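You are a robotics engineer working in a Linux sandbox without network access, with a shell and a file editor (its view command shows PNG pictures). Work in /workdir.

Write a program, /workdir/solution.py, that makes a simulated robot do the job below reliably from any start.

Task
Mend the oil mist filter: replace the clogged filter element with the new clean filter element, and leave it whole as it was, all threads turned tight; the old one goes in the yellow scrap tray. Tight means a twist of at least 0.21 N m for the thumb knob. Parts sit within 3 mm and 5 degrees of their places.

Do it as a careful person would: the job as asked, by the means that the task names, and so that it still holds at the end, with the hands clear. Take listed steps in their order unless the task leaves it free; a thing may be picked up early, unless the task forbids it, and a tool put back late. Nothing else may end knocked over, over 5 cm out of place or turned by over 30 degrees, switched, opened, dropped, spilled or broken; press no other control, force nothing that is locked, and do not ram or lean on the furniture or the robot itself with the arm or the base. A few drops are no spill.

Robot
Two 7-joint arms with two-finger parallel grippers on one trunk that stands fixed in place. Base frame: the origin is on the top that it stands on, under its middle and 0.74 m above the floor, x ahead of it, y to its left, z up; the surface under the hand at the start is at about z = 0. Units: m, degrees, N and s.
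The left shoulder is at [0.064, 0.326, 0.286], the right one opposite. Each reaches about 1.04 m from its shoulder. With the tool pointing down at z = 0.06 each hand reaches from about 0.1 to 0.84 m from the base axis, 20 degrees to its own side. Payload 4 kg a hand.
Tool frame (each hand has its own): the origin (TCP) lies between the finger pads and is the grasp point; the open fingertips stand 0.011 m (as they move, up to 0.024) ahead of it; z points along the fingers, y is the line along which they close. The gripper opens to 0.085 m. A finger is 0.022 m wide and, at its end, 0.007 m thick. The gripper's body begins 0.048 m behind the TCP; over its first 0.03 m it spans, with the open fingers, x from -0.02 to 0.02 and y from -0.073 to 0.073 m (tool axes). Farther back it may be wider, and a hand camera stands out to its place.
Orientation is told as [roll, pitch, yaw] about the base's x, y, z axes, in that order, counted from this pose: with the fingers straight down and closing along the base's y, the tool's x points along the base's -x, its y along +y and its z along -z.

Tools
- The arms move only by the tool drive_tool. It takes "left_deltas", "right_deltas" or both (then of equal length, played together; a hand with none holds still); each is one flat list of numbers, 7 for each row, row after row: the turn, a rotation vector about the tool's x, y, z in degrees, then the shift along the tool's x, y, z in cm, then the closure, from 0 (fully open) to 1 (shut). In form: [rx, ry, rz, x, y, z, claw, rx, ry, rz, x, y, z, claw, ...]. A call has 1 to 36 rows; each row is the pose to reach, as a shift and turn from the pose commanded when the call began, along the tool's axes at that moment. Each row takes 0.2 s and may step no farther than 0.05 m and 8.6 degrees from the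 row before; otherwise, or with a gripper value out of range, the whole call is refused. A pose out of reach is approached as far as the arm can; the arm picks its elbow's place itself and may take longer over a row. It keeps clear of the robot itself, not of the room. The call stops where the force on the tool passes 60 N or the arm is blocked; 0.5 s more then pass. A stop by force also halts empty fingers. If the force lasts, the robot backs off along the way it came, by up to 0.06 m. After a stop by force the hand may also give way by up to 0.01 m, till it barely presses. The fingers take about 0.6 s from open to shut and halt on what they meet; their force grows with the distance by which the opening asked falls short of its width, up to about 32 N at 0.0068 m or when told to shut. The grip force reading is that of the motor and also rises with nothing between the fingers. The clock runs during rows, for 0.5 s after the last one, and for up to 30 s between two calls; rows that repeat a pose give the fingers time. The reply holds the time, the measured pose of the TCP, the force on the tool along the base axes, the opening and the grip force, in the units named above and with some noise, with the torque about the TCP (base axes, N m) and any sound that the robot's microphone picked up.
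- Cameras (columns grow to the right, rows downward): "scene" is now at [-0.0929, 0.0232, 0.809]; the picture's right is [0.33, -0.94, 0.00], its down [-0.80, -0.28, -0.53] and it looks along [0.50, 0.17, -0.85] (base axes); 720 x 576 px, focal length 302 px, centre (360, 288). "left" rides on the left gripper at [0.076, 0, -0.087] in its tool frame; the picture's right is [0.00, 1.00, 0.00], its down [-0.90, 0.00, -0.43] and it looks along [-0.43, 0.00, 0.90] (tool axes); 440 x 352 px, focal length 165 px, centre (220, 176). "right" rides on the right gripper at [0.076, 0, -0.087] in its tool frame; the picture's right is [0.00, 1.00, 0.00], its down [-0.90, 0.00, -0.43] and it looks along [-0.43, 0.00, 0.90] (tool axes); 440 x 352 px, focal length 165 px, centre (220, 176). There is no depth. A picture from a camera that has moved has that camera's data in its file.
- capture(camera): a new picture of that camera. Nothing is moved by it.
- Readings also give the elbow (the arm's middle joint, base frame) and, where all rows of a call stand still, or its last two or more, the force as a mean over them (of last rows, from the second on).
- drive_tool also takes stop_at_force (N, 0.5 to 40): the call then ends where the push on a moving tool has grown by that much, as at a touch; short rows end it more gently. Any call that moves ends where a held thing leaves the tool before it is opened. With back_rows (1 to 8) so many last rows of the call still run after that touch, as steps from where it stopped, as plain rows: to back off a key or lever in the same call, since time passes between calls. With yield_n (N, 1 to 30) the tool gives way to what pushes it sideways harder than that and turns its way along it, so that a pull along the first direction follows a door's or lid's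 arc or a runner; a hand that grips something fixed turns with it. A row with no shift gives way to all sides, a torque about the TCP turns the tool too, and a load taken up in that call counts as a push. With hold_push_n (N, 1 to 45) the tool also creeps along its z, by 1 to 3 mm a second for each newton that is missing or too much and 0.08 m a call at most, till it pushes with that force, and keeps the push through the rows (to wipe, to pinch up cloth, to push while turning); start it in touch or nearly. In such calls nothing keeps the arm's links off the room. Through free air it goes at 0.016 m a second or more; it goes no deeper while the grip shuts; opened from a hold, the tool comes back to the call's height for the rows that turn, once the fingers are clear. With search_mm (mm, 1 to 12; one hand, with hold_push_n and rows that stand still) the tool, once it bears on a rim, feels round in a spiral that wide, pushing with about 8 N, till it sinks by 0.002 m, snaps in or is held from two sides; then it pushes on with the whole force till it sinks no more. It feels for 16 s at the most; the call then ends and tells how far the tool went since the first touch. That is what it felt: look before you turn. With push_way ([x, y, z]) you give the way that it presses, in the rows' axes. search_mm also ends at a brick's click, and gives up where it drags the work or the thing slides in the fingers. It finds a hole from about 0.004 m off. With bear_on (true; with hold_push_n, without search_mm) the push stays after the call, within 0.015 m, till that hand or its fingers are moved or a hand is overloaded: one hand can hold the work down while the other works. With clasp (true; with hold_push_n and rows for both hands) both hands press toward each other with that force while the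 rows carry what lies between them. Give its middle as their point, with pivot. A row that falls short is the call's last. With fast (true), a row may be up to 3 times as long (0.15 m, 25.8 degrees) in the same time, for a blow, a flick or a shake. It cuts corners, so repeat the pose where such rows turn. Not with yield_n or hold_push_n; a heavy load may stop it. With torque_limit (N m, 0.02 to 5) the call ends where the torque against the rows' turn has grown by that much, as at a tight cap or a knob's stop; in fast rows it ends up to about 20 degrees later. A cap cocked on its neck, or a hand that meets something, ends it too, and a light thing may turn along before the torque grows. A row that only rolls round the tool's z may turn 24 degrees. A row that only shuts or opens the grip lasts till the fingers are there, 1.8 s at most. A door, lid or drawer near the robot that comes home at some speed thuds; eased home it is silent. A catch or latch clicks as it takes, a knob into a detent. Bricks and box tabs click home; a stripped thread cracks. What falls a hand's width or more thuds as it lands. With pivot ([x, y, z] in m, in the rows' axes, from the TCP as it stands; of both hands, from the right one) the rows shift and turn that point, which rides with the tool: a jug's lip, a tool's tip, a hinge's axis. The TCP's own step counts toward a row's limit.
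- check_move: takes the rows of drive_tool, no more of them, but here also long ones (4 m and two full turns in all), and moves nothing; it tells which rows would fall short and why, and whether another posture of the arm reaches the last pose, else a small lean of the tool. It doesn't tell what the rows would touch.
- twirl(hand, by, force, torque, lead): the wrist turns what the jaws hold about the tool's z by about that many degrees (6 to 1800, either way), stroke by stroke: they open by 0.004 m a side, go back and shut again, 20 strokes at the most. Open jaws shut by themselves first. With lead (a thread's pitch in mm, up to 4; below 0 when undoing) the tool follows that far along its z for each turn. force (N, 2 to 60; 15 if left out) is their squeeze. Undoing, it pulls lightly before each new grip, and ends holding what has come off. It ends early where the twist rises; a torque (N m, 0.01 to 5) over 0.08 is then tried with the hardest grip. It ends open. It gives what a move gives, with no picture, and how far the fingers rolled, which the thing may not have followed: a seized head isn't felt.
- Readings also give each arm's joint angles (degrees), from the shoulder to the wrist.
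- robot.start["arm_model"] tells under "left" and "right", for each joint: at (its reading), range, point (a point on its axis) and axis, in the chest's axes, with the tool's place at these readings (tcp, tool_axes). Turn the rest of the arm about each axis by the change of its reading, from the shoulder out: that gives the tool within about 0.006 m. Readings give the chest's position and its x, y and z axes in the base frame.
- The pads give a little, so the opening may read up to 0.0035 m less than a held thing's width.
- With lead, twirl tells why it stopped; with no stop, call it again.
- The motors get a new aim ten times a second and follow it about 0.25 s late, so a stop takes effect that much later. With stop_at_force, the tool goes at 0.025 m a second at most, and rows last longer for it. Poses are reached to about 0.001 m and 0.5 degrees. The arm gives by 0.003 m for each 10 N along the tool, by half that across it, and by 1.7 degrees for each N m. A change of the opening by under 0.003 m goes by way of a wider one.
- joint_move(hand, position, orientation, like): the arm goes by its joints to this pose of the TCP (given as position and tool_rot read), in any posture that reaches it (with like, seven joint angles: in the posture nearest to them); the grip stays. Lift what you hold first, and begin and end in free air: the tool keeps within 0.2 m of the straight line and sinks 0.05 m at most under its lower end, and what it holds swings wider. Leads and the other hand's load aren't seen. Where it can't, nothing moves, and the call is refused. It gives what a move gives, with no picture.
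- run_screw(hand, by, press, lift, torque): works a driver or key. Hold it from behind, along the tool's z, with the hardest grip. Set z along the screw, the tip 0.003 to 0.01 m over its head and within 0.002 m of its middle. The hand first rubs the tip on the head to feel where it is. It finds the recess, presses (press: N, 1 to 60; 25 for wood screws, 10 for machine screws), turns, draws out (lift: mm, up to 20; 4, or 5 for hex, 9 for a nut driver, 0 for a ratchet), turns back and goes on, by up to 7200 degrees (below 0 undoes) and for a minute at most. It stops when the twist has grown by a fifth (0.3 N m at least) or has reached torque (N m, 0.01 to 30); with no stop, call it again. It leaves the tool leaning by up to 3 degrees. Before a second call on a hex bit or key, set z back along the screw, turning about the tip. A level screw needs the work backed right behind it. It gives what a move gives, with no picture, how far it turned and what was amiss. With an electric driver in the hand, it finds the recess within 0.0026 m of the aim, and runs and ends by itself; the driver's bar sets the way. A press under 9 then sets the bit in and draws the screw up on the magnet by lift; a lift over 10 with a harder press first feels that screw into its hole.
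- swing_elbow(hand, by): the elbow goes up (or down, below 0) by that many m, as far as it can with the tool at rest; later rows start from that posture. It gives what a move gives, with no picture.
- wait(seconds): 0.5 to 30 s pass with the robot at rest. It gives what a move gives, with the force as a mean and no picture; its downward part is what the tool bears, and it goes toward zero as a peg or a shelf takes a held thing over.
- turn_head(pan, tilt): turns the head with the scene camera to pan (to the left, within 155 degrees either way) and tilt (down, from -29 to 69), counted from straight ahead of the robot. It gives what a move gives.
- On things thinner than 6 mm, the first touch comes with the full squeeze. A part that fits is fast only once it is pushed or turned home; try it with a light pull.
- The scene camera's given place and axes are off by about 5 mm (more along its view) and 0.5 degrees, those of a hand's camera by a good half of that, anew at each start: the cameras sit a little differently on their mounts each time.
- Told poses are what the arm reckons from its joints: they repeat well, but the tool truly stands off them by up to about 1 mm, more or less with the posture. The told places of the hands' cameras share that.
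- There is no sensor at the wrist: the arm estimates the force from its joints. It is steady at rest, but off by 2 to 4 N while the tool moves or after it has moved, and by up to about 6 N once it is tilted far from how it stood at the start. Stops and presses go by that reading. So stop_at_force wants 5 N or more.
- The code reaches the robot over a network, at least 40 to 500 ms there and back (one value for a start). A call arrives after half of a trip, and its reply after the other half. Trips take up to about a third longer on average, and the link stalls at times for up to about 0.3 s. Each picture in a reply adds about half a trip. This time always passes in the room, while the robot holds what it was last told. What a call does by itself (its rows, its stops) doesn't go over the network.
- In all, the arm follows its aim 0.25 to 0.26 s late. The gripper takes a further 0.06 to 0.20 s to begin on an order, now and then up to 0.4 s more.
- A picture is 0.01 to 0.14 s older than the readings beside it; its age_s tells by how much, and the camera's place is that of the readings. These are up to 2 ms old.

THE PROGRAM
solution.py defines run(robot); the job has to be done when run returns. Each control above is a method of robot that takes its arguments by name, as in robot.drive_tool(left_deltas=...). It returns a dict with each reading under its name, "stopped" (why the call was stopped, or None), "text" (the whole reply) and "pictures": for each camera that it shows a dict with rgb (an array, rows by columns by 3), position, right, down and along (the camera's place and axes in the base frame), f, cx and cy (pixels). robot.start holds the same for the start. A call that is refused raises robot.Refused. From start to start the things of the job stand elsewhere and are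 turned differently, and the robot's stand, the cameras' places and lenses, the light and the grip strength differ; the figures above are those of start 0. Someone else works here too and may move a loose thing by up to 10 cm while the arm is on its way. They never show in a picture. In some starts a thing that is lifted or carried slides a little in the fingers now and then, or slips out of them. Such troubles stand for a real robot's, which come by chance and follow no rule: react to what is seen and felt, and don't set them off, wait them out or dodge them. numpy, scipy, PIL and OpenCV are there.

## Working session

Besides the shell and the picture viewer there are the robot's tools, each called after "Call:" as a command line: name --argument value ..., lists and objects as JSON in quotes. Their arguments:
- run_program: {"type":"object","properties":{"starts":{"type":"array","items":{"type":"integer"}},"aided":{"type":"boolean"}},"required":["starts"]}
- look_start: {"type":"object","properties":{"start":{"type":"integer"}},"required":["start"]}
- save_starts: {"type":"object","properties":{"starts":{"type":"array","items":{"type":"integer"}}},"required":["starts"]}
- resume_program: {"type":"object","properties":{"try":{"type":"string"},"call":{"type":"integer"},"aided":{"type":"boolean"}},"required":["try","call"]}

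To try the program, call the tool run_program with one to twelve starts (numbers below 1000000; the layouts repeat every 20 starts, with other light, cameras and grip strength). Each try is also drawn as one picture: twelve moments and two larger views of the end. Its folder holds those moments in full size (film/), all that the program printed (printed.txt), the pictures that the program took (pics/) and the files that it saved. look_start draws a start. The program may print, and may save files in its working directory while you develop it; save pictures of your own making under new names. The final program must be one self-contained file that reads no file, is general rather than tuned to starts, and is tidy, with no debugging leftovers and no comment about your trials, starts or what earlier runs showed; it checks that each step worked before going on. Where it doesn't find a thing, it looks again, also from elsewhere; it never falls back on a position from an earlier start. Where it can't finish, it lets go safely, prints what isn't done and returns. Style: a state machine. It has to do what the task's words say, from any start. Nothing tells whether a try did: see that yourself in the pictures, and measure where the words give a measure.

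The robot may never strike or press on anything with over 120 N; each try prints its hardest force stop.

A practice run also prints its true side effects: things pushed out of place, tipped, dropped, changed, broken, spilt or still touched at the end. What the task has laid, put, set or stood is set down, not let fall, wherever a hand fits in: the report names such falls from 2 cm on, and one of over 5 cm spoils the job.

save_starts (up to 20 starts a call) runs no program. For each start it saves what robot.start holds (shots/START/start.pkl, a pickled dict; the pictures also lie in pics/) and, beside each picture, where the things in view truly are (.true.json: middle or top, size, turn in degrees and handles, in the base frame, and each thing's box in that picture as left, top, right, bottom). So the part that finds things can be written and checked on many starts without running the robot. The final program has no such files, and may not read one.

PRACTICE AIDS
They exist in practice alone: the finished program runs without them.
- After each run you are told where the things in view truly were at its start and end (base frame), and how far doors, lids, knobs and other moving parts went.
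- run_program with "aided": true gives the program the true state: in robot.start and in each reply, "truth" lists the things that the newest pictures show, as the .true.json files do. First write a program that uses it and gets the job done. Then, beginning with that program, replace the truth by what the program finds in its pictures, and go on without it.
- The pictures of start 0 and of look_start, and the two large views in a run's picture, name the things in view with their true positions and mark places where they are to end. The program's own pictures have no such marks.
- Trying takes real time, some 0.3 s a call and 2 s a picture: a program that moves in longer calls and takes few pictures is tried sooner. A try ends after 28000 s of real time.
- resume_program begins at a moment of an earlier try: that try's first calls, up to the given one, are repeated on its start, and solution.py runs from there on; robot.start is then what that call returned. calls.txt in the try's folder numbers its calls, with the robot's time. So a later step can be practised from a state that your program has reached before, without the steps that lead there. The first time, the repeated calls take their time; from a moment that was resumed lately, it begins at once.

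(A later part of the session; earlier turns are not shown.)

Call:
run_program --starts '[146,147,148,149,150,151,152,153,154,155,156,157]'

```text
start 146: the program ran to its end; ended at 850 s after 374 calls; force stops 0; side effects: none; picture: runs/030_start146/film.png
truly, at the start (base frame, m): filter stand middle [0.343, 0.25, 0.073], turned -95.0 degrees; clean filter element middle [0.332, 0.448, 0.028], turned 12.0 degrees; filter housing middle [0.343, 0.25, 0.078], turned -95.0 degrees; charcoal disc middle [0.343, 0.25, 0.124], turned -95.0 degrees; vent hood middle [0.343, 0.25, 0.131], turned -95.0 degrees; thumb knob middle [0.343, 0.25, 0.146], turned -95.0 degrees; scrap tray top [0.372, -0.064, 0.004], turned -121.0 degrees; yellow scrap tray middle [0.372, -0.064, 0.015], turned -121.0 degrees; spares board middle [0.308, 0.56, 0.008], turned -83.0 degrees; filter leaflet middle [0.586, 0.305, 0.133], turned -93.0 degrees
truly, at the end (base frame, m): filter stand middle [0.342, 0.25, 0.073], turned -95.0 degrees; clean filter element middle [0.342, 0.251, 0.074], turned -45.0 degrees; filter housing middle [0.342, 0.251, 0.078], turned -95.0 degrees; charcoal disc middle [0.343, 0.25, 0.124], turned -96.0 degrees; vent hood middle [0.342, 0.25, 0.131], turned -95.0 degrees; thumb knob middle [0.342, 0.25, 0.146], turned -177.0 degrees; clogged filter element middle [0.374, -0.066, 0.032], turned -120.0 degrees; scrap tray top [0.372, -0.064, 0.004], turned -121.0 degrees; spares board middle [0.308, 0.56, 0.008], turned -83.0 degrees; yellow scrap tray middle [0.372, -0.064, 0.015], turned -121.0 degrees
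In lift: a part left the fingers
The filter is whole and tight, with the clean element; the old one is in the tray.

start 147: the program ran to its end; ended at 725 s after 362 calls; force stops 0; side effects: none; picture: runs/030_start147/film.png
truly, at the start (base frame, m): filter stand middle [0.238, 0.161, 0.073], turned -82.0 degrees; clean filter element middle [0.271, 0.387, 0.043], turned 150.0 degrees; filter housing middle [0.238, 0.161, 0.078], turned -82.0 degrees; vent hood middle [0.238, 0.161, 0.131], turned -82.0 degrees; thumb knob middle [0.238, 0.161, 0.146], turned -82.0 degrees; scrap tray top [0.289, -0.177, 0.004], turned -52.0 degrees; filter leaflet middle [0.543, 0.117, 0.133], turned -84.0 degrees; yellow scrap tray middle [0.289, -0.177, 0.015], turned -52.0 degrees; spares board middle [0.301, 0.357, 0.008], turned -79.0 degrees
truly, at the end (base frame, m): filter stand middle [0.238, 0.161, 0.073], turned -82.0 degrees; clean filter element middle [0.239, 0.162, 0.074], turned 125.0 degrees; filter housing middle [0.238, 0.162, 0.078], turned -82.0 degrees; charcoal disc middle [0.238, 0.162, 0.124], turned -132.0 degrees; vent hood middle [0.238, 0.162, 0.131], turned -82.0 degrees; thumb knob middle [0.238, 0.161, 0.146], turned -165.0 degrees; clogged filter element middle [0.292, -0.175, 0.032], turned -118.0 degrees; scrap tray top [0.289, -0.177, 0.004], turned -52.0 degrees; yellow scrap tray middle [0.289, -0.177, 0.015], turned -52.0 degrees; spares board middle [0.301, 0.357, 0.008], turned -79.0 degrees; filter leaflet middle [0.543, 0.117, 0.133], turned -84.0 degrees
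In set_down: a part left the fingers
The filter is whole and tight, with the clean element; the old one is in the tray.

start 148: the program ran to its end; ended at 811 s after 368 calls; force stops 0; side effects: none; picture: runs/030_start148/film.png
truly, at the start (base frame, m): filter stand middle [0.236, 0.19, 0.073], turned -136.0 degrees; clean filter element middle [0.349, 0.458, 0.028], turned 95.0 degrees; filter housing middle [0.236, 0.19, 0.078], turned -136.0 degrees; charcoal disc middle [0.236, 0.19, 0.124], turned -136.0 degrees; vent hood middle [0.236, 0.19, 0.131], turned -136.0 degrees; thumb knob middle [0.236, 0.19, 0.146], turned -136.0 degrees; scrap tray top [0.322, -0.154, 0.004], turned -72.0 degrees; filter leaflet middle [0.603, 0.133, 0.133], turned -85.0 degrees; yellow scrap tray middle [0.322, -0.154, 0.015], turned -72.0 degrees; spares board middle [0.296, 0.383, 0.008], turned -64.0 degrees
truly, at the end (base frame, m): filter stand middle [0.236, 0.19, 0.073], turned -137.0 degrees; clean filter element middle [0.236, 0.19, 0.074], turned 34.0 degrees; filter housing middle [0.236, 0.191, 0.078], turned -137.0 degrees; vent hood middle [0.236, 0.191, 0.131], turned -137.0 degrees; thumb knob middle [0.236, 0.19, 0.146], turned 127.0 degrees; clogged filter element middle [0.325, -0.153, 0.032], turned -174.0 degrees; scrap tray top [0.322, -0.154, 0.004], turned -72.0 degrees; yellow scrap tray middle [0.322, -0.154, 0.015], turned -72.0 degrees; spares board middle [0.296, 0.383, 0.008], turned -64.0 degrees
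The filter is whole and tight, with the clean element; the old one is in the tray.

start 149: the program ran to its end; ended at 696 s after 343 calls; force stops 0; side effects: none; picture: runs/030_start149/film.png
truly, at the start (base frame, m): filter stand middle [0.206, 0.034, 0.073], turned -69.0 degrees; clean filter element middle [0.15, 0.24, 0.028], turned -142.0 degrees; filter housing middle [0.206, 0.034, 0.078], turned -69.0 degrees; vent hood middle [0.206, 0.034, 0.131], turned -69.0 degrees; thumb knob middle [0.206, 0.034, 0.146], turned -69.0 degrees; scrap tray top [0.213, -0.165, 0.004], turned -90.0 degrees; filter leaflet middle [0.521, 0.077, 0.133], turned -90.0 degrees; yellow scrap tray middle [0.213, -0.165, 0.015], turned -90.0 degrees; spares board middle [0.274, 0.393, 0.008], turned -117.0 degrees
truly, at the end (base frame, m): filter stand middle [0.206, 0.034, 0.073], turned -69.0 degrees; clean filter element middle [0.206, 0.034, 0.074], turned -36.0 degrees; filter housing middle [0.207, 0.034, 0.078], turned -69.0 degrees; charcoal disc middle [0.206, 0.034, 0.124], turned -68.0 degrees; vent hood middle [0.207, 0.033, 0.131], turned -68.0 degrees; thumb knob middle [0.206, 0.034, 0.146], turned -154.0 degrees; clogged filter element middle [0.225, -0.142, 0.032], turned -88.0 degrees; scrap tray top [0.213, -0.165, 0.004], turned -90.0 degrees; yellow scrap tray middle [0.213, -0.165, 0.015], turned -90.0 degrees; spares board middle [0.274, 0.393, 0.008], turned -117.0 degrees; filter leaflet middle [0.521, 0.077, 0.133], turned -90.0 degrees
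The filter is whole and tight, with the clean element; the old one is in the tray.

start 150: the program ran to its end; ended at 829 s after 394 calls; force stops 0; side effects: none; picture: runs/030_start150/film.png
truly, at the start (base frame, m): filter stand middle [0.227, 0.23, 0.073], turned -47.0 degrees; clean filter element middle [0.355, 0.472, 0.043], turned -118.0 degrees; filter housing middle [0.227, 0.23, 0.078], turned -47.0 degrees; charcoal disc middle [0.227, 0.23, 0.124], turned -47.0 degrees; vent hood middle [0.227, 0.23, 0.131], turned -47.0 degrees; thumb knob middle [0.227, 0.23, 0.146], turned -47.0 degrees; scrap tray top [0.309, -0.14, 0.004], turned -100.0 degrees; spares board middle [0.325, 0.45, 0.008], turned -77.0 degrees; filter leaflet middle [0.602, 0.152, 0.133], turned -98.0 degrees; yellow scrap tray middle [0.309, -0.14, 0.015], turned -100.0 degrees
truly, at the end (base frame, m): filter stand middle [0.227, 0.23, 0.073], turned -47.0 degrees; clean filter element middle [0.227, 0.23, 0.074], turned 180.0 degrees; filter housing middle [0.227, 0.231, 0.078], turned -48.0 degrees; vent hood middle [0.227, 0.231, 0.131], turned -48.0 degrees; thumb knob middle [0.227, 0.23, 0.146], turned -38.0 degrees; clogged filter element middle [0.302, -0.139, 0.032], turned -82.0 degrees; scrap tray top [0.309, -0.14, 0.004], turned -100.0 degrees; yellow scrap tray middle [0.309, -0.14, 0.015], turned -100.0 degrees; spares board middle [0.325, 0.45, 0.008], turned -77.0 degrees
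The filter is whole and tight, with the clean element; the old one is in the tray.

start 151: the program ran to its end; ended at 741 s after 370 calls; force stops 0; side effects: none; picture: runs/030_start151/film.png
truly, at the start (base frame, m): filter stand middle [0.274, 0.145, 0.073], turned -39.0 degrees; clean filter element middle [0.42, 0.417, 0.028], turned -80.0 degrees; filter housing middle [0.274, 0.145, 0.078], turned -39.0 degrees; charcoal disc middle [0.274, 0.145, 0.124], turned -39.0 degrees; vent hood middle [0.274, 0.145, 0.131], turned -39.0 degrees; thumb knob middle [0.274, 0.145, 0.146], turned -39.0 degrees; scrap tray top [0.339, -0.158, 0.004], turned -71.0 degrees; yellow scrap tray middle [0.339, -0.158, 0.015], turned -71.0 degrees; filter leaflet middle [0.592, 0.146, 0.133], turned -98.0 degrees; spares board middle [0.302, 0.414, 0.008], turned -108.0 degrees
truly, at the end (base frame, m): filter stand middle [0.274, 0.145, 0.073], turned -39.0 degrees; clean filter element middle [0.274, 0.146, 0.074], turned -162.0 degrees; filter housing middle [0.274, 0.146, 0.078], turned -38.0 degrees; charcoal disc middle [0.274, 0.146, 0.124], turned -39.0 degrees; vent hood middle [0.273, 0.146, 0.131], turned -38.0 degrees; thumb knob middle [0.274, 0.145, 0.146], turned -128.0 degrees; clogged filter element middle [0.337, -0.158, 0.032], turned -73.0 degrees; scrap tray top [0.339, -0.158, 0.004], turned -71.0 degrees; yellow scrap tray middle [0.339, -0.158, 0.015], turned -71.0 degrees; spares board middle [0.302, 0.414, 0.008], turned -108.0 degrees
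The filter is whole and tight, with the clean element; the old one is in the tray.

start 152: the program ran to its end; ended at 858 s after 350 calls; force stops 0; side effects: none; picture: runs/030_start152/film.png
truly, at the start (base frame, m): filter stand middle [0.212, 0.084, 0.073], turned -75.0 degrees; clean filter element middle [0.269, 0.48, 0.028], turned 170.0 degrees; filter housing middle [0.212, 0.084, 0.078], turned -75.0 degrees; vent hood middle [0.212, 0.084, 0.131], turned -75.0 degrees; thumb knob middle [0.212, 0.084, 0.146], turned -75.0 degrees; scrap tray top [0.278, -0.143, 0.004], turned -94.0 degrees; yellow scrap tray middle [0.278, -0.143, 0.015], turned -94.0 degrees; filter leaflet middle [0.575, 0.114, 0.133], turned -89.0 degrees; spares board middle [0.248, 0.362, 0.008], turned -84.0 degrees
truly, at the end (base frame, m): filter stand middle [0.212, 0.084, 0.073], turned -75.0 degrees; clean filter element middle [0.212, 0.085, 0.074], turned 115.0 degrees; filter housing middle [0.212, 0.085, 0.078], turned -74.0 degrees; charcoal disc middle [0.212, 0.084, 0.124], turned -74.0 degrees; vent hood middle [0.212, 0.084, 0.131], turned -55.0 degrees; thumb knob middle [0.212, 0.084, 0.146], turned -167.0 degrees; clogged filter element middle [0.28, -0.143, 0.032], turned -104.0 degrees; scrap tray top [0.278, -0.143, 0.004], turned -94.0 degrees; yellow scrap tray middle [0.278, -0.143, 0.015], turned -94.0 degrees; spares board middle [0.248, 0.362, 0.008], turned -84.0 degrees; filter leaflet middle [0.575, 0.114, 0.133], turned -89.0 degrees
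The filter is whole and tight, with the clean element; the old one is in the tray.

start 153: the program ran to its end; ended at 754 s after 372 calls; force stops 0; side effects: none; picture: runs/030_start153/film.png
truly, at the start (base frame, m): filter stand middle [0.371, 0.191, 0.073], turned -100.0 degrees; clean filter element middle [0.234, 0.323, 0.028], turned -13.0 degrees; filter housing middle [0.371, 0.191, 0.078], turned -100.0 degrees; vent hood middle [0.371, 0.191, 0.131], turned -100.0 degrees; thumb knob middle [0.371, 0.191, 0.146], turned -100.0 degrees; scrap tray top [0.343, -0.156, 0.004], turned -69.0 degrees; filter leaflet middle [0.604, 0.087, 0.133], turned -97.0 degrees; yellow scrap tray middle [0.343, -0.156, 0.015], turned -69.0 degrees; spares board middle [0.335, 0.42, 0.008], turned -94.0 degrees
truly, at the end (base frame, m): filter stand middle [0.371, 0.191, 0.073], turned -100.0 degrees; clean filter element middle [0.371, 0.191, 0.074], turned 103.0 degrees; filter housing middle [0.371, 0.191, 0.078], turned -106.0 degrees; vent hood middle [0.371, 0.191, 0.131], turned -101.0 degrees; thumb knob middle [0.371, 0.191, 0.146], turned 169.0 degrees; clogged filter element middle [0.349, -0.158, 0.032], turned -129.0 degrees; scrap tray top [0.343, -0.156, 0.004], turned -69.0 degrees; yellow scrap tray middle [0.343, -0.156, 0.015], turned -69.0 degrees; spares board middle [0.335, 0.42, 0.008], turned -94.0 degrees; filter leaflet middle [0.604, 0.087, 0.133], turned -97.0 degrees
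The filter is whole and tight, with the clean element; the old one is in the tray.

start 154: the program ran to its end; ended at 890 s after 410 calls; force stops 0; side effects: none; picture: runs/030_start154/film.png
truly, at the start (base frame, m): filter stand middle [0.221, 0.312, 0.073], turned -153.0 degrees; clean filter element middle [0.243, 0.559, 0.043], turned 55.0 degrees; filter housing middle [0.221, 0.312, 0.078], turned -153.0 degrees; charcoal disc middle [0.221, 0.312, 0.124], turned -153.0 degrees; vent hood middle [0.221, 0.312, 0.131], turned -153.0 degrees; thumb knob middle [0.221, 0.312, 0.146], turned -153.0 degrees; scrap tray top [0.272, -0.025, 0.004], turned -80.0 degrees; yellow scrap tray middle [0.272, -0.025, 0.015], turned -80.0 degrees; filter leaflet middle [0.499, 0.257, 0.133], turned -81.0 degrees
truly, at the end (base frame, m): filter stand middle [0.221, 0.312, 0.073], turned -153.0 degrees; clean filter element middle [0.22, 0.312, 0.074], turned -41.0 degrees; filter housing middle [0.221, 0.313, 0.078], turned -153.0 degrees; charcoal disc middle [0.221, 0.312, 0.124], turned -148.0 degrees; vent hood middle [0.221, 0.312, 0.131], turned -178.0 degrees; thumb knob middle [0.221, 0.312, 0.146], turned 173.0 degrees; clogged filter element middle [0.275, -0.026, 0.032], turned -173.0 degrees; scrap tray top [0.272, -0.025, 0.004], turned -80.0 degrees; spares board middle [0.275, 0.535, 0.008], turned -85.0 degrees; yellow scrap tray middle [0.272, -0.025, 0.015], turned -80.0 degrees
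In set_down: a part left the fingers
The filter is whole and tight, with the clean element; the old one is in the tray.

start 155: the program ran to its end; ended at 722 s after 369 calls; force stops 0; side effects: none; picture: runs/030_start155/film.png
truly, at the start (base frame, m): filter stand middle [0.333, 0.059, 0.073], turned -6.0 degrees; clean filter element middle [0.239, 0.196, 0.028], turned 157.0 degrees; filter housing middle [0.333, 0.059, 0.078], turned -6.0 degrees; vent hood middle [0.333, 0.059, 0.131], turned -6.0 degrees; thumb knob middle [0.333, 0.059, 0.146], turned -6.0 degrees; scrap tray top [0.368, -0.19, 0.004], turned -101.0 degrees; yellow scrap tray middle [0.368, -0.19, 0.015], turned -101.0 degrees; filter leaflet middle [0.597, 0.115, 0.133], turned -91.0 degrees; spares board middle [0.318, 0.381, 0.008], turned -128.0 degrees
truly, at the end (base frame, m): filter stand middle [0.333, 0.059, 0.073], turned -6.0 degrees; clean filter element middle [0.333, 0.06, 0.074], turned 141.0 degrees; filter housing middle [0.333, 0.06, 0.078], turned -6.0 degrees; charcoal disc middle [0.332, 0.06, 0.124], turned -7.0 degrees; vent hood middle [0.333, 0.06, 0.131], turned -38.0 degrees; thumb knob middle [0.333, 0.059, 0.146], turned -90.0 degrees; clogged filter element middle [0.361, -0.187, 0.032], turned -36.0 degrees; scrap tray top [0.368, -0.19, 0.004], turned -101.0 degrees; yellow scrap tray middle [0.368, -0.19, 0.015], turned -101.0 degrees; spares board middle [0.318, 0.381, 0.008], turned -128.0 degrees
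In lift: a part left the fingers
The filter is whole and tight, with the clean element; the old one is in the tray.

start 156: the program ran to its end; ended at 839 s after 380 calls; force stops 0; side effects: none; picture: runs/030_start156/film.png
truly, at the start (base frame, m): filter stand middle [0.244, 0.15, 0.073], turned -144.0 degrees; clean filter element middle [0.389, 0.388, 0.028], turned 95.0 degrees; filter housing middle [0.244, 0.15, 0.078], turned -144.0 degrees; vent hood middle [0.244, 0.15, 0.131], turned -144.0 degrees; thumb knob middle [0.244, 0.15, 0.146], turned -144.0 degrees; scrap tray top [0.348, -0.089, 0.004], turned -114.0 degrees; yellow scrap tray middle [0.348, -0.089, 0.015], turned -114.0 degrees; spares board middle [0.331, 0.512, 0.008], turned -84.0 degrees; filter leaflet middle [0.617, 0.19, 0.133], turned -88.0 degrees
truly, at the end (base frame, m): filter stand middle [0.244, 0.15, 0.073], turned -144.0 degrees; clean filter element middle [0.243, 0.151, 0.074], turned -153.0 degrees; filter housing middle [0.243, 0.151, 0.078], turned -144.0 degrees; vent hood middle [0.243, 0.151, 0.131], turned -145.0 degrees; thumb knob middle [0.244, 0.15, 0.146], turned 157.0 degrees; clogged filter element middle [0.349, -0.088, 0.032], turned -173.0 degrees; scrap tray top [0.348, -0.089, 0.004], turned -114.0 degrees; spares board middle [0.331, 0.512, 0.008], turned -84.0 degrees; yellow scrap tray middle [0.348, -0.089, 0.015], turned -114.0 degrees
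In set_down: a part left the fingers
The filter is whole and tight, with the clean element; the old one is in the tray.

start 157: the program ran to its end; ended at 787 s after 376 calls; force stops 0; side effects: none; picture: runs/030_start157/film.png
truly, at the start (base frame, m): filter stand middle [0.227, 0.169, 0.073], turned -109.0 degrees; clean filter element middle [0.231, 0.392, 0.028], turned 3.0 degrees; filter housing middle [0.227, 0.169, 0.078], turned -109.0 degrees; vent hood middle [0.227, 0.169, 0.131], turned -109.0 degrees; thumb knob middle [0.227, 0.169, 0.146], turned -109.0 degrees; scrap tray top [0.254, -0.082, 0.004], turned -90.0 degrees; yellow scrap tray middle [0.254, -0.082, 0.015], turned -90.0 degrees; filter leaflet middle [0.558, 0.235, 0.133], turned -93.0 degrees; spares board middle [0.27, 0.507, 0.008], turned -96.0 degrees
truly, at the end (base frame, m): filter stand middle [0.227, 0.169, 0.073], turned -109.0 degrees; clean filter element middle [0.226, 0.17, 0.074], turned 27.0 degrees; filter housing middle [0.227, 0.169, 0.078], turned -108.0 degrees; charcoal disc middle [0.226, 0.17, 0.124], turned -109.0 degrees; vent hood middle [0.226, 0.17, 0.131], turned -109.0 degrees; thumb knob middle [0.227, 0.169, 0.146], turned 175.0 degrees; clogged filter element middle [0.254, -0.084, 0.032], turned -128.0 degrees; scrap tray top [0.254, -0.082, 0.004], turned -90.0 degrees; spares board middle [0.27, 0.507, 0.008], turned -96.0 degrees; yellow scrap tray middle [0.254, -0.082, 0.015], turned -90.0 degrees
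In lift: a part left the fingers
The filter is whole and tight, with the clean element; the old one is in the tray.
```

```bash
cd /workdir && ls runs/030_start146 && for s in 146 147 154 155 156 157; do echo "--- $s"; grep -n "left the tool" -B2 runs/030_start$s/calls.txt | cut -c1-330; done
```

```text
calls.txt
film
film.png
pics
printed.txt
solution.py
--- 146
--- 147
--- 154
--- 155
--- 156
--- 157
```

View /workdir/runs/030_start146/film.png

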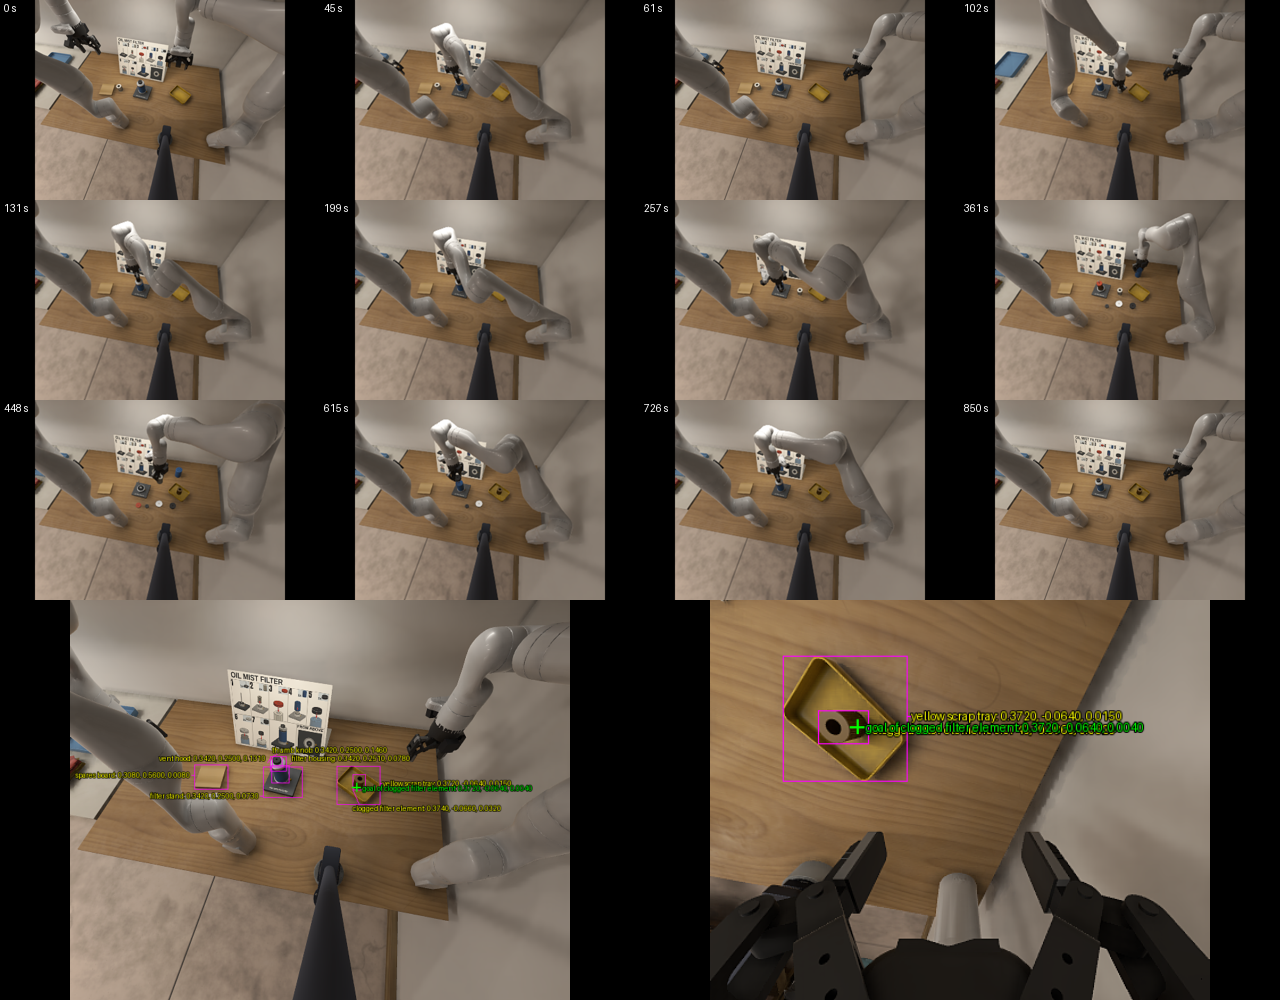

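```bash
cd /workdir && head -5 runs/030_start146/calls.txt | cut -c1-250; for s in 146 147 154 155 156 157; do echo "--- $s"; grep -n "wait" -B4 -A1 runs/030_start$s/calls.txt | cut -c1-200; done; ls runs/030_start146/pics | wc -l
```

```text
1 2.2 s drive_tool
2 10.0 s joint_move
3 12.0 s drive_tool
4 20.5 s joint_move
5 21.9 s turn_head
--- 146
214-214 482.9 s drive_tool
215-215 484.6 s drive_tool
216-216 486.5 s drive_tool
217-217 489.9 s drive_tool
218:218 492.2 s wait
219-219 493.8 s drive_tool
--- 147
131-131 275.4 s drive_tool
132-132 277.9 s drive_tool
133-133 278.0 s capture
134-134 280.3 s drive_tool
135:135 282.4 s wait
136-136 283.8 s drive_tool
--- 154
154-154 334.9 s drive_tool
155-155 337.4 s drive_tool
156-156 337.7 s capture
157-157 341.9 s drive_tool
158:158 344.2 s wait
159-159 345.8 s drive_tool
--- 155
278-278 503.3 s drive_tool
279-279 504.9 s drive_tool
280-280 506.6 s drive_tool
281-281 509.2 s drive_tool
282:282 511.3 s wait
283-283 512.7 s drive_tool
--- 156
41-41 75.1 s drive_tool
42-42 77.4 s drive_tool
43-43 80.5 s drive_tool
44-44 81.2 s drive_tool
45:45 83.3 s wait
46-46 84.6 s drive_tool
--- 157
194-194 412.5 s drive_tool
195-195 415.4 s drive_tool
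196-196 417.3 s drive_tool
197-197 419.5 s drive_tool
198:198 421.7 s wait
199-199 423.2 s drive_tool
130
```

Call:
run_program --starts '[158,159,160,221,162,163,164,165,241,174,170,166]'

```text
start 158: the program ran to its end; ended at 711 s after 362 calls; force stops 0; side effects: none; picture: runs/031_start158/film.png
truly, at the start (base frame, m): filter stand middle [0.36, 0.225, 0.073], turned -52.0 degrees; clean filter element middle [0.388, 0.391, 0.043], turned -115.0 degrees; filter housing middle [0.36, 0.225, 0.078], turned -52.0 degrees; charcoal disc middle [0.36, 0.225, 0.124], turned -52.0 degrees; vent hood middle [0.36, 0.225, 0.131], turned -52.0 degrees; thumb knob middle [0.36, 0.225, 0.146], turned -52.0 degrees; scrap tray top [0.309, -0.087, 0.004], turned -101.0 degrees; yellow scrap tray middle [0.309, -0.087, 0.015], turned -101.0 degrees; spares board middle [0.365, 0.429, 0.008], turned -71.0 degrees; filter leaflet middle [0.589, 0.178, 0.133], turned -93.0 degrees
truly, at the end (base frame, m): filter stand middle [0.36, 0.225, 0.073], turned -52.0 degrees; clean filter element middle [0.361, 0.225, 0.074], turned -179.0 degrees; filter housing middle [0.36, 0.225, 0.078], turned -51.0 degrees; charcoal disc middle [0.361, 0.224, 0.124], turned -49.0 degrees; vent hood middle [0.36, 0.224, 0.131], turned -51.0 degrees; thumb knob middle [0.36, 0.225, 0.146], turned -132.0 degrees; clogged filter element middle [0.303, -0.093, 0.032], turned -69.0 degrees; scrap tray top [0.309, -0.087, 0.004], turned -101.0 degrees; yellow scrap tray middle [0.309, -0.087, 0.015], turned -101.0 degrees; spares board middle [0.365, 0.429, 0.008], turned -71.0 degrees
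The filter is whole and tight, with the clean element; the old one is in the tray.

start 159: the program ran to its end; ended at 790 s after 358 calls; force stops 0; side effects: none; picture: runs/031_start159/film.png
truly, at the start (base frame, m): filter stand middle [0.246, 0.081, 0.073], turned -91.0 degrees; clean filter element middle [0.278, 0.375, 0.043], turned 128.0 degrees; filter housing middle [0.246, 0.081, 0.078], turned -91.0 degrees; charcoal disc middle [0.246, 0.081, 0.124], turned -91.0 degrees; vent hood middle [0.246, 0.081, 0.131], turned -91.0 degrees; thumb knob middle [0.246, 0.081, 0.146], turned -91.0 degrees; scrap tray top [0.292, -0.176, 0.004], turned -86.0 degrees; filter leaflet middle [0.532, 0.139, 0.133], turned -85.0 degrees; yellow scrap tray middle [0.292, -0.176, 0.015], turned -86.0 degrees; spares board middle [0.25, 0.406, 0.008], turned -90.0 degrees
truly, at the end (base frame, m): filter stand middle [0.246, 0.081, 0.073], turned -91.0 degrees; clean filter element middle [0.247, 0.081, 0.074], turned 119.0 degrees; filter housing middle [0.245, 0.081, 0.078], turned -91.0 degrees; charcoal disc middle [0.247, 0.08, 0.124], turned -101.0 degrees; vent hood middle [0.247, 0.08, 0.131], turned -111.0 degrees; thumb knob middle [0.246, 0.081, 0.146], turned 175.0 degrees; clogged filter element middle [0.295, -0.176, 0.032], turned -126.0 degrees; scrap tray top [0.292, -0.176, 0.004], turned -86.0 degrees; yellow scrap tray middle [0.292, -0.176, 0.015], turned -86.0 degrees; spares board middle [0.25, 0.406, 0.008], turned -90.0 degrees; filter leaflet middle [0.532, 0.139, 0.133], turned -85.0 degrees
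The filter is whole and tight, with the clean element; the old one is in the tray.

start 160: the program ran to its end; ended at 868 s after 448 calls; force stops 0; side effects: none; picture: runs/031_start160/film.png
truly, at the start (base frame, m): filter stand middle [0.258, 0.086, 0.073], turned -46.0 degrees; clean filter element middle [0.409, 0.378, 0.028], turned -168.0 degrees; filter housing middle [0.258, 0.086, 0.078], turned -46.0 degrees; charcoal disc middle [0.258, 0.086, 0.124], turned -46.0 degrees; vent hood middle [0.258, 0.086, 0.131], turned -46.0 degrees; thumb knob middle [0.258, 0.086, 0.146], turned -46.0 degrees; scrap tray top [0.361, -0.146, 0.004], turned -103.0 degrees; yellow scrap tray middle [0.361, -0.146, 0.015], turned -103.0 degrees; filter leaflet middle [0.594, 0.138, 0.133], turned -96.0 degrees; spares board middle [0.309, 0.406, 0.008], turned -57.0 degrees
truly, at the end (base frame, m): filter stand middle [0.257, 0.086, 0.073], turned -46.0 degrees; filter housing middle [0.257, 0.087, 0.078], turned -49.0 degrees; vent hood middle [0.258, 0.087, 0.131], turned -88.0 degrees; thumb knob middle [0.257, 0.086, 0.146], turned -123.0 degrees; clogged filter element middle [0.359, -0.145, 0.032], turned -43.0 degrees; scrap tray top [0.361, -0.146, 0.004], turned -103.0 degrees; yellow scrap tray middle [0.361, -0.146, 0.015], turned -103.0 degrees; spares board middle [0.309, 0.406, 0.008], turned -57.0 degrees
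In lift: a part left the fingers
In set_down: a part left the fingers
In lift: the clogged filter element is not in the fingers
In grasp: the charcoal disc is not in the fingers
The filter is whole and tight, with the clean element; the old one is in the tray.

start 221: the program ran to its end; ended at 913 s after 378 calls; force stops 0; side effects: none; picture: runs/031_start221/film.png
truly, at the start (base frame, m): filter stand middle [0.246, 0.137, 0.073], turned -144.0 degrees; clean filter element middle [0.376, 0.346, 0.02], turned -107.0 degrees; filter housing middle [0.246, 0.137, 0.078], turned -144.0 degrees; charcoal disc middle [0.246, 0.137, 0.124], turned -144.0 degrees; vent hood middle [0.246, 0.137, 0.131], turned -144.0 degrees; thumb knob middle [0.246, 0.137, 0.146], turned -144.0 degrees; scrap tray top [0.322, -0.096, 0.004], turned -117.0 degrees; yellow scrap tray middle [0.322, -0.096, 0.015], turned -117.0 degrees; filter leaflet middle [0.569, 0.182, 0.133], turned -92.0 degrees; spares board middle [0.277, 0.402, 0.008], turned -102.0 degrees
truly, at the end (base frame, m): filter stand middle [0.246, 0.137, 0.073], turned -144.0 degrees; clean filter element middle [0.247, 0.137, 0.074], turned -6.0 degrees; filter housing middle [0.246, 0.137, 0.078], turned -144.0 degrees; vent hood middle [0.246, 0.136, 0.131], turned -144.0 degrees; thumb knob middle [0.246, 0.137, 0.146], turned 143.0 degrees; clogged filter element middle [0.321, -0.095, 0.032], turned -171.0 degrees; scrap tray top [0.322, -0.096, 0.004], turned -117.0 degrees; yellow scrap tray middle [0.322, -0.096, 0.015], turned -117.0 degrees; spares board middle [0.277, 0.402, 0.008], turned -102.0 degrees
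The filter is whole and tight, with the clean element; the old one is in the tray.

start 162: the program ran to its end; ended at 695 s after 357 calls; force stops 0; side effects: none; picture: runs/031_start162/film.png
truly, at the start (base frame, m): filter stand middle [0.194, 0.116, 0.073], turned -62.0 degrees; clean filter element middle [0.299, 0.448, 0.043], turned -43.0 degrees; filter housing middle [0.194, 0.116, 0.078], turned -62.0 degrees; charcoal disc middle [0.194, 0.116, 0.124], turned -62.0 degrees; vent hood middle [0.194, 0.116, 0.131], turned -62.0 degrees; thumb knob middle [0.194, 0.116, 0.146], turned -62.0 degrees; scrap tray top [0.342, -0.137, 0.004], turned -101.0 degrees; filter leaflet middle [0.582, 0.078, 0.133], turned -90.0 degrees; yellow scrap tray middle [0.342, -0.137, 0.015], turned -101.0 degrees; spares board middle [0.339, 0.399, 0.008], turned -102.0 degrees
truly, at the end (base frame, m): filter stand middle [0.194, 0.116, 0.073], turned -62.0 degrees; clean filter element middle [0.193, 0.117, 0.074], turned -101.0 degrees; filter housing middle [0.193, 0.117, 0.078], turned -62.0 degrees; vent hood middle [0.193, 0.117, 0.131], turned -63.0 degrees; thumb knob middle [0.194, 0.116, 0.146], turned -148.0 degrees; clogged filter element middle [0.336, -0.137, 0.032], turned -100.0 degrees; scrap tray top [0.342, -0.137, 0.004], turned -101.0 degrees; yellow scrap tray middle [0.342, -0.137, 0.015], turned -101.0 degrees; spares board middle [0.339, 0.399, 0.008], turned -102.0 degrees; filter leaflet middle [0.582, 0.078, 0.133], turned -90.0 degrees
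The filter is whole and tight, with the clean element; the old one is in the tray.

start 163: the program ran to its end; ended at 670 s after 339 calls; force stops 0; side effects: none; picture: runs/031_start163/film.png
truly, at the start (base frame, m): filter stand middle [0.239, 0.078, 0.073], turned -30.0 degrees; clean filter element middle [0.256, 0.322, 0.028], turned 55.0 degrees; filter housing middle [0.239, 0.078, 0.078], turned -30.0 degrees; charcoal disc middle [0.239, 0.078, 0.124], turned -30.0 degrees; vent hood middle [0.239, 0.078, 0.131], turned -30.0 degrees; thumb knob middle [0.239, 0.078, 0.146], turned -30.0 degrees; scrap tray top [0.205, -0.149, 0.004], turned -100.0 degrees; filter leaflet middle [0.503, 0.195, 0.133], turned -83.0 degrees; spares board middle [0.231, 0.453, 0.008], turned -74.0 degrees; yellow scrap tray middle [0.205, -0.149, 0.015], turned -100.0 degrees
truly, at the end (base frame, m): filter stand middle [0.239, 0.078, 0.073], turned -30.0 degrees; clean filter element middle [0.239, 0.079, 0.074], turned 49.0 degrees; filter housing middle [0.24, 0.078, 0.078], turned -35.0 degrees; charcoal disc middle [0.24, 0.078, 0.124], turned -31.0 degrees; vent hood middle [0.24, 0.078, 0.131], turned -31.0 degrees; thumb knob middle [0.239, 0.078, 0.146], turned -104.0 degrees; clogged filter element middle [0.209, -0.131, 0.032], turned -43.0 degrees; scrap tray top [0.205, -0.149, 0.004], turned -100.0 degrees; spares board middle [0.231, 0.453, 0.008], turned -74.0 degrees; yellow scrap tray middle [0.205, -0.149, 0.015], turned -100.0 degrees
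The filter is whole and tight, with the clean element; the old one is in the tray.

start 164: the program ran to its end; ended at 920 s after 466 calls; force stops 0; side effects: none; picture: runs/031_start164/film.png
truly, at the start (base frame, m): filter stand middle [0.306, 0.116, 0.073], turned -87.0 degrees; clean filter element middle [0.214, 0.401, 0.028], turned -70.0 degrees; filter housing middle [0.306, 0.116, 0.078], turned -87.0 degrees; vent hood middle [0.306, 0.116, 0.131], turned -87.0 degrees; thumb knob middle [0.306, 0.116, 0.146], turned -87.0 degrees; scrap tray top [0.361, -0.086, 0.004], turned -114.0 degrees; yellow scrap tray middle [0.361, -0.086, 0.015], turned -114.0 degrees; filter leaflet middle [0.599, 0.212, 0.133], turned -93.0 degrees; spares board middle [0.302, 0.478, 0.008], turned -94.0 degrees
truly, at the end (base frame, m): filter stand middle [0.306, 0.116, 0.073], turned -87.0 degrees; clean filter element middle [0.306, 0.116, 0.074], turned -168.0 degrees; filter housing middle [0.306, 0.116, 0.078], turned -84.0 degrees; charcoal disc middle [0.306, 0.116, 0.124], turned -87.0 degrees; vent hood middle [0.306, 0.115, 0.131], turned -87.0 degrees; thumb knob middle [0.306, 0.116, 0.146], turned -178.0 degrees; clogged filter element middle [0.36, -0.085, 0.032], turned -102.0 degrees; scrap tray top [0.361, -0.086, 0.004], turned -114.0 degrees; spares board middle [0.302, 0.478, 0.008], turned -94.0 degrees; yellow scrap tray middle [0.361, -0.086, 0.015], turned -114.0 degrees
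In set_down: a part left the fingers
In grasp: the seal disc is not in the fingers
In lift: a part left the fingers
The filter is whole and tight, with the clean element; the old one is in the tray.

start 165: the program ran to its end; ended at 741 s after 367 calls; force stops 0; side effects: none; picture: runs/031_start165/film.png
truly, at the start (base frame, m): filter stand middle [0.219, 0.067, 0.073], turned -64.0 degrees; clean filter element middle [0.325, 0.221, 0.028], turned -88.0 degrees; filter housing middle [0.219, 0.067, 0.078], turned -64.0 degrees; vent hood middle [0.219, 0.067, 0.131], turned -64.0 degrees; thumb knob middle [0.219, 0.067, 0.146], turned -64.0 degrees; scrap tray top [0.294, -0.164, 0.004], turned -104.0 degrees; filter leaflet middle [0.536, 0.126, 0.133], turned -86.0 degrees; yellow scrap tray middle [0.294, -0.164, 0.015], turned -104.0 degrees; spares board middle [0.305, 0.364, 0.008], turned -70.0 degrees
truly, at the end (base frame, m): filter stand middle [0.219, 0.067, 0.073], turned -64.0 degrees; clean filter element middle [0.219, 0.067, 0.074], turned -85.0 degrees; filter housing middle [0.219, 0.067, 0.078], turned -105.0 degrees; charcoal disc middle [0.219, 0.067, 0.124], turned -46.0 degrees; vent hood middle [0.219, 0.068, 0.131], turned -65.0 degrees; thumb knob middle [0.219, 0.067, 0.146], turned -145.0 degrees; clogged filter element middle [0.29, -0.163, 0.032], turned -98.0 degrees; scrap tray top [0.294, -0.164, 0.004], turned -104.0 degrees; yellow scrap tray middle [0.294, -0.164, 0.015], turned -104.0 degrees; spares board middle [0.305, 0.364, 0.008], turned -70.0 degrees; filter leaflet middle [0.536, 0.126, 0.133], turned -86.0 degrees
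In grasp: the fingers met something over the filter housing
The filter is whole and tight, with the clean element; the old one is in the tray.

start 241: the program ran to its end; ended at 952 s after 385 calls; force stops 0; side effects: none; picture: runs/031_start241/film.png
truly, at the start (base frame, m): filter stand middle [0.246, 0.137, 0.073], turned -144.0 degrees; clean filter element middle [0.376, 0.346, 0.02], turned -107.0 degrees; filter housing middle [0.246, 0.137, 0.078], turned -144.0 degrees; charcoal disc middle [0.246, 0.137, 0.124], turned -144.0 degrees; vent hood middle [0.246, 0.137, 0.131], turned -144.0 degrees; thumb knob middle [0.246, 0.137, 0.146], turned -144.0 degrees; scrap tray top [0.322, -0.096, 0.004], turned -117.0 degrees; yellow scrap tray middle [0.322, -0.096, 0.015], turned -117.0 degrees; filter leaflet middle [0.569, 0.182, 0.133], turned -92.0 degrees; spares board middle [0.277, 0.402, 0.008], turned -102.0 degrees
truly, at the end (base frame, m): filter stand middle [0.246, 0.137, 0.073], turned -144.0 degrees; clean filter element middle [0.246, 0.138, 0.074], turned -8.0 degrees; filter housing middle [0.246, 0.137, 0.078], turned -146.0 degrees; vent hood middle [0.247, 0.137, 0.131], turned -144.0 degrees; thumb knob middle [0.246, 0.137, 0.146], turned 150.0 degrees; clogged filter element middle [0.322, -0.096, 0.032], turned -171.0 degrees; scrap tray top [0.322, -0.096, 0.004], turned -117.0 degrees; yellow scrap tray middle [0.322, -0.096, 0.015], turned -117.0 degrees; spares board middle [0.277, 0.402, 0.008], turned -102.0 degrees
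The filter is whole and tight, with the clean element; the old one is in the tray.

start 174: the program ran to its end; ended at 772 s after 399 calls; force stops 0; side effects: none; picture: runs/031_start174/film.png
truly, at the start (base frame, m): filter stand middle [0.221, 0.312, 0.073], turned -153.0 degrees; clean filter element middle [0.243, 0.559, 0.043], turned 55.0 degrees; filter housing middle [0.221, 0.312, 0.078], turned -153.0 degrees; vent hood middle [0.221, 0.312, 0.131], turned -153.0 degrees; thumb knob middle [0.221, 0.312, 0.146], turned -153.0 degrees; scrap tray top [0.272, -0.025, 0.004], turned -80.0 degrees; yellow scrap tray middle [0.272, -0.025, 0.015], turned -80.0 degrees; filter leaflet middle [0.499, 0.257, 0.133], turned -81.0 degrees; spares board middle [0.274, 0.535, 0.008], turned -85.0 degrees
truly, at the end (base frame, m): filter stand middle [0.221, 0.312, 0.073], turned -153.0 degrees; clean filter element middle [0.221, 0.313, 0.074], turned -27.0 degrees; filter housing middle [0.221, 0.312, 0.078], turned -153.0 degrees; charcoal disc middle [0.222, 0.312, 0.124], turned -153.0 degrees; vent hood middle [0.222, 0.312, 0.131], turned 161.0 degrees; thumb knob middle [0.221, 0.312, 0.146], turned 155.0 degrees; clogged filter element middle [0.267, -0.028, 0.032], turned -172.0 degrees; scrap tray top [0.272, -0.025, 0.004], turned -80.0 degrees; spares board middle [0.274, 0.535, 0.008], turned -85.0 degrees; yellow scrap tray middle [0.272, -0.025, 0.015], turned -80.0 degrees
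The filter is whole and tight, with the clean element; the old one is in the tray.

start 170: the program ran to its end; ended at 984 s after 356 calls; force stops 0; side effects: none; picture: runs/031_start170/film.png
truly, at the start (base frame, m): filter stand middle [0.227, 0.231, 0.073], turned -47.0 degrees; clean filter element middle [0.355, 0.472, 0.043], turned -118.0 degrees; filter housing middle [0.227, 0.231, 0.078], turned -47.0 degrees; vent hood middle [0.227, 0.231, 0.131], turned -47.0 degrees; thumb knob middle [0.227, 0.231, 0.146], turned -47.0 degrees; scrap tray top [0.31, -0.14, 0.004], turned -100.0 degrees; filter leaflet middle [0.602, 0.152, 0.133], turned -98.0 degrees; spares board middle [0.325, 0.45, 0.008], turned -77.0 degrees; yellow scrap tray middle [0.31, -0.14, 0.015], turned -100.0 degrees
truly, at the end (base frame, m): filter stand middle [0.227, 0.231, 0.073], turned -47.0 degrees; clean filter element middle [0.227, 0.231, 0.074], turned -169.0 degrees; filter housing middle [0.227, 0.231, 0.078], turned -47.0 degrees; vent hood middle [0.228, 0.23, 0.131], turned -47.0 degrees; thumb knob middle [0.227, 0.231, 0.146], turned 7.0 degrees; clogged filter element middle [0.302, -0.14, 0.032], turned -83.0 degrees; scrap tray top [0.31, -0.14, 0.004], turned -100.0 degrees; yellow scrap tray middle [0.31, -0.14, 0.015], turned -100.0 degrees; spares board middle [0.325, 0.45, 0.008], turned -77.0 degrees
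The filter is whole and tight, with the clean element; the old one is in the tray.

start 166: the program ran to its end; ended at 786 s after 357 calls; force stops 0; side effects: none; picture: runs/031_start166/film.png
truly, at the start (base frame, m): filter stand middle [0.343, 0.25, 0.073], turned -95.0 degrees; clean filter element middle [0.332, 0.448, 0.028], turned 12.0 degrees; filter housing middle [0.343, 0.25, 0.078], turned -95.0 degrees; charcoal disc middle [0.343, 0.25, 0.124], turned -95.0 degrees; vent hood middle [0.343, 0.25, 0.131], turned -95.0 degrees; thumb knob middle [0.343, 0.25, 0.146], turned -95.0 degrees; scrap tray top [0.372, -0.064, 0.004], turned -121.0 degrees; yellow scrap tray middle [0.372, -0.064, 0.015], turned -121.0 degrees; spares board middle [0.308, 0.56, 0.008], turned -83.0 degrees; filter leaflet middle [0.586, 0.304, 0.133], turned -93.0 degrees
truly, at the end (base frame, m): filter stand middle [0.343, 0.25, 0.073], turned -95.0 degrees; clean filter element middle [0.343, 0.25, 0.074], turned -47.0 degrees; filter housing middle [0.343, 0.25, 0.078], turned -95.0 degrees; charcoal disc middle [0.343, 0.251, 0.124], turned -95.0 degrees; vent hood middle [0.343, 0.251, 0.131], turned -95.0 degrees; thumb knob middle [0.343, 0.25, 0.146], turned 176.0 degrees; clogged filter element middle [0.372, -0.065, 0.032], turned -119.0 degrees; scrap tray top [0.372, -0.064, 0.004], turned -121.0 degrees; spares board middle [0.308, 0.56, 0.008], turned -83.0 degrees; yellow scrap tray middle [0.372, -0.064, 0.015], turned -121.0 degrees
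The filter is whole and tight, with the clean element; the old one is in the tray.
```

View /workdir/runs/031_start160/film.png

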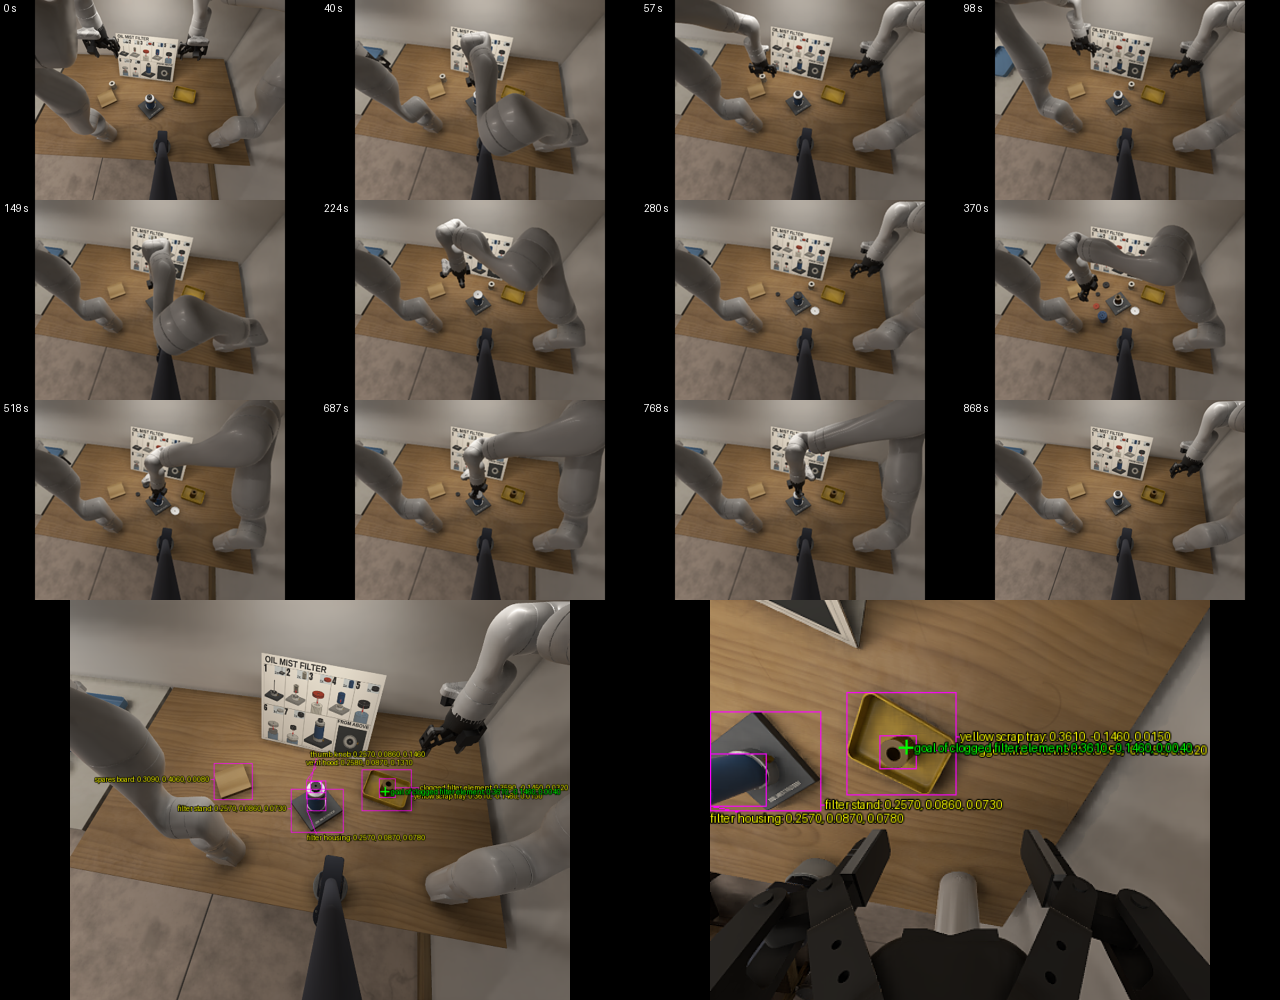

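```bash
cd /workdir && for s in 160 164 165; do echo "--- $s"; grep -n "wait" runs/031_start$s/calls.txt | cut -c1-200; done; ls runs/031_start160/pics | grep png | tr '\n' ' '; echo; grep capture runs/031_start160/calls.txt | awk '{printf "%s ", $1}'; echo; cat dev/pic.py; cat dev/mont.py
```

```text
--- 160
118:118 250.8 s wait
136:136 275.5 s wait
202:202 383.4 s wait
301:301 542.7 s wait
--- 164
50:50 96.2 s wait
264:264 512.5 s wait
282:282 550.2 s wait
--- 165
226:226 438.4 s wait
000_left.png 000_right.png 000_scene.png 008_scene.png 012_right.png 015_right.png 018_right.png 020_right.png 029_scene.png 031_scene.png 034_left.png 037_left.png 039_left.png 042_left.png 044_left.png 055_left.png 062_left.png 071_right.png 129_right.png 136_right.png 139_right.png 149_right.png 151_right.png 153_right.png 155_right.png 158_right.png 170_scene.png 173_right.png 175_right.png 177_right.png 179_right.png 181_right.png 188_right.png 195_right.png 198_right.png 205_right.png 211_right.png 214_right.png 221_right.png 227_right.png 231_right.png 240_right.png 243_right.png 245_right.png 247_right.png 249_right.png 256_right.png 262_right.png 265_right.png 267_right.png 274_right.png 282_right.png 289_right.png 291_right.png 297_right.png 306_right.png 312_right.png 314_right.png 320_right.png 329_right.png 335_right.png 337_right.png 346_right.png 348_right.png 350_right.png 352_right.png 354_right.png 360_right.png 368_right.png 374_right.png 376_right.png 399_left.png 406_left.png 413_right.png 415_right.png 421_right.png 429_right.png 435_right.png 437_right.png 443_right.png 491_right.png 496_right.png 
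6 9 12 14 16 23 25 28 30 32 34 36 44 50 57 104 110 113 122 124 126 128 130 141 144 146 148 150 152 158 164 167 173 179 182 188 194 197 206 208 210 212 214 220 226 229 231 237 245 251 253 259 267 273 275 281 289 295 297 305 307 309 311 313 319 326 332 334 356 362 369 371 377 384 390 392 398 442 447 
from rec import *
# usage: run:call[:map] ...
ims=[];labs=[]
for a in sys.argv[2:]:
    d,n,*m=a.split(':');c=next(c for c in captures('runs/'+d) if c[0]>=int(n));v=viewof(c)
    im=np.dstack([v.maps[m[0]]*255]*3) if m else np.asarray(c[3]['pictures'][c[1]]['rgb'])[:,:,::-1]
    ims.append(np.ascontiguousarray(im).astype(np.uint8));labs.append(f'{d}:{c[0]}')
mont(ims,'v/a.png',int(sys.argv[1]),labels=labs)
import sys,cv2,numpy as np
def mont(files,out,cols=3,scale=1.0,labels=None):
    ims=[cv2.imread(f) if isinstance(f,str) else f for f in files]
    ims=[cv2.resize(i,None,fx=scale,fy=scale,interpolation=cv2.INTER_CUBIC if scale>1 else cv2.INTER_AREA) for i in ims]
    h=max(i.shape[0] for i in ims);w=max(i.shape[1] for i in ims)
    rows=(len(ims)+cols-1)//cols
    M=np.zeros((rows*h,cols*w,3),np.uint8)
    for k,i in enumerate(ims):
        i=i.copy()
        lab=labels[k] if labels else (files[k][-22:] if isinstance(files[k],str) else str(k))
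        cv2.putText(i,lab,(3,14),0,0.5,(0,255,0),1)
        M[k//cols*h:k//cols*h+i.shape[0],k%cols*w:k%cols*w+i.shape[1]]=i
    cv2.imwrite(out,M)
if __name__=='__main__':
    mont(sys.argv[4:],sys.argv[1],int(sys.argv[2]),float(sys.argv[3]))
```

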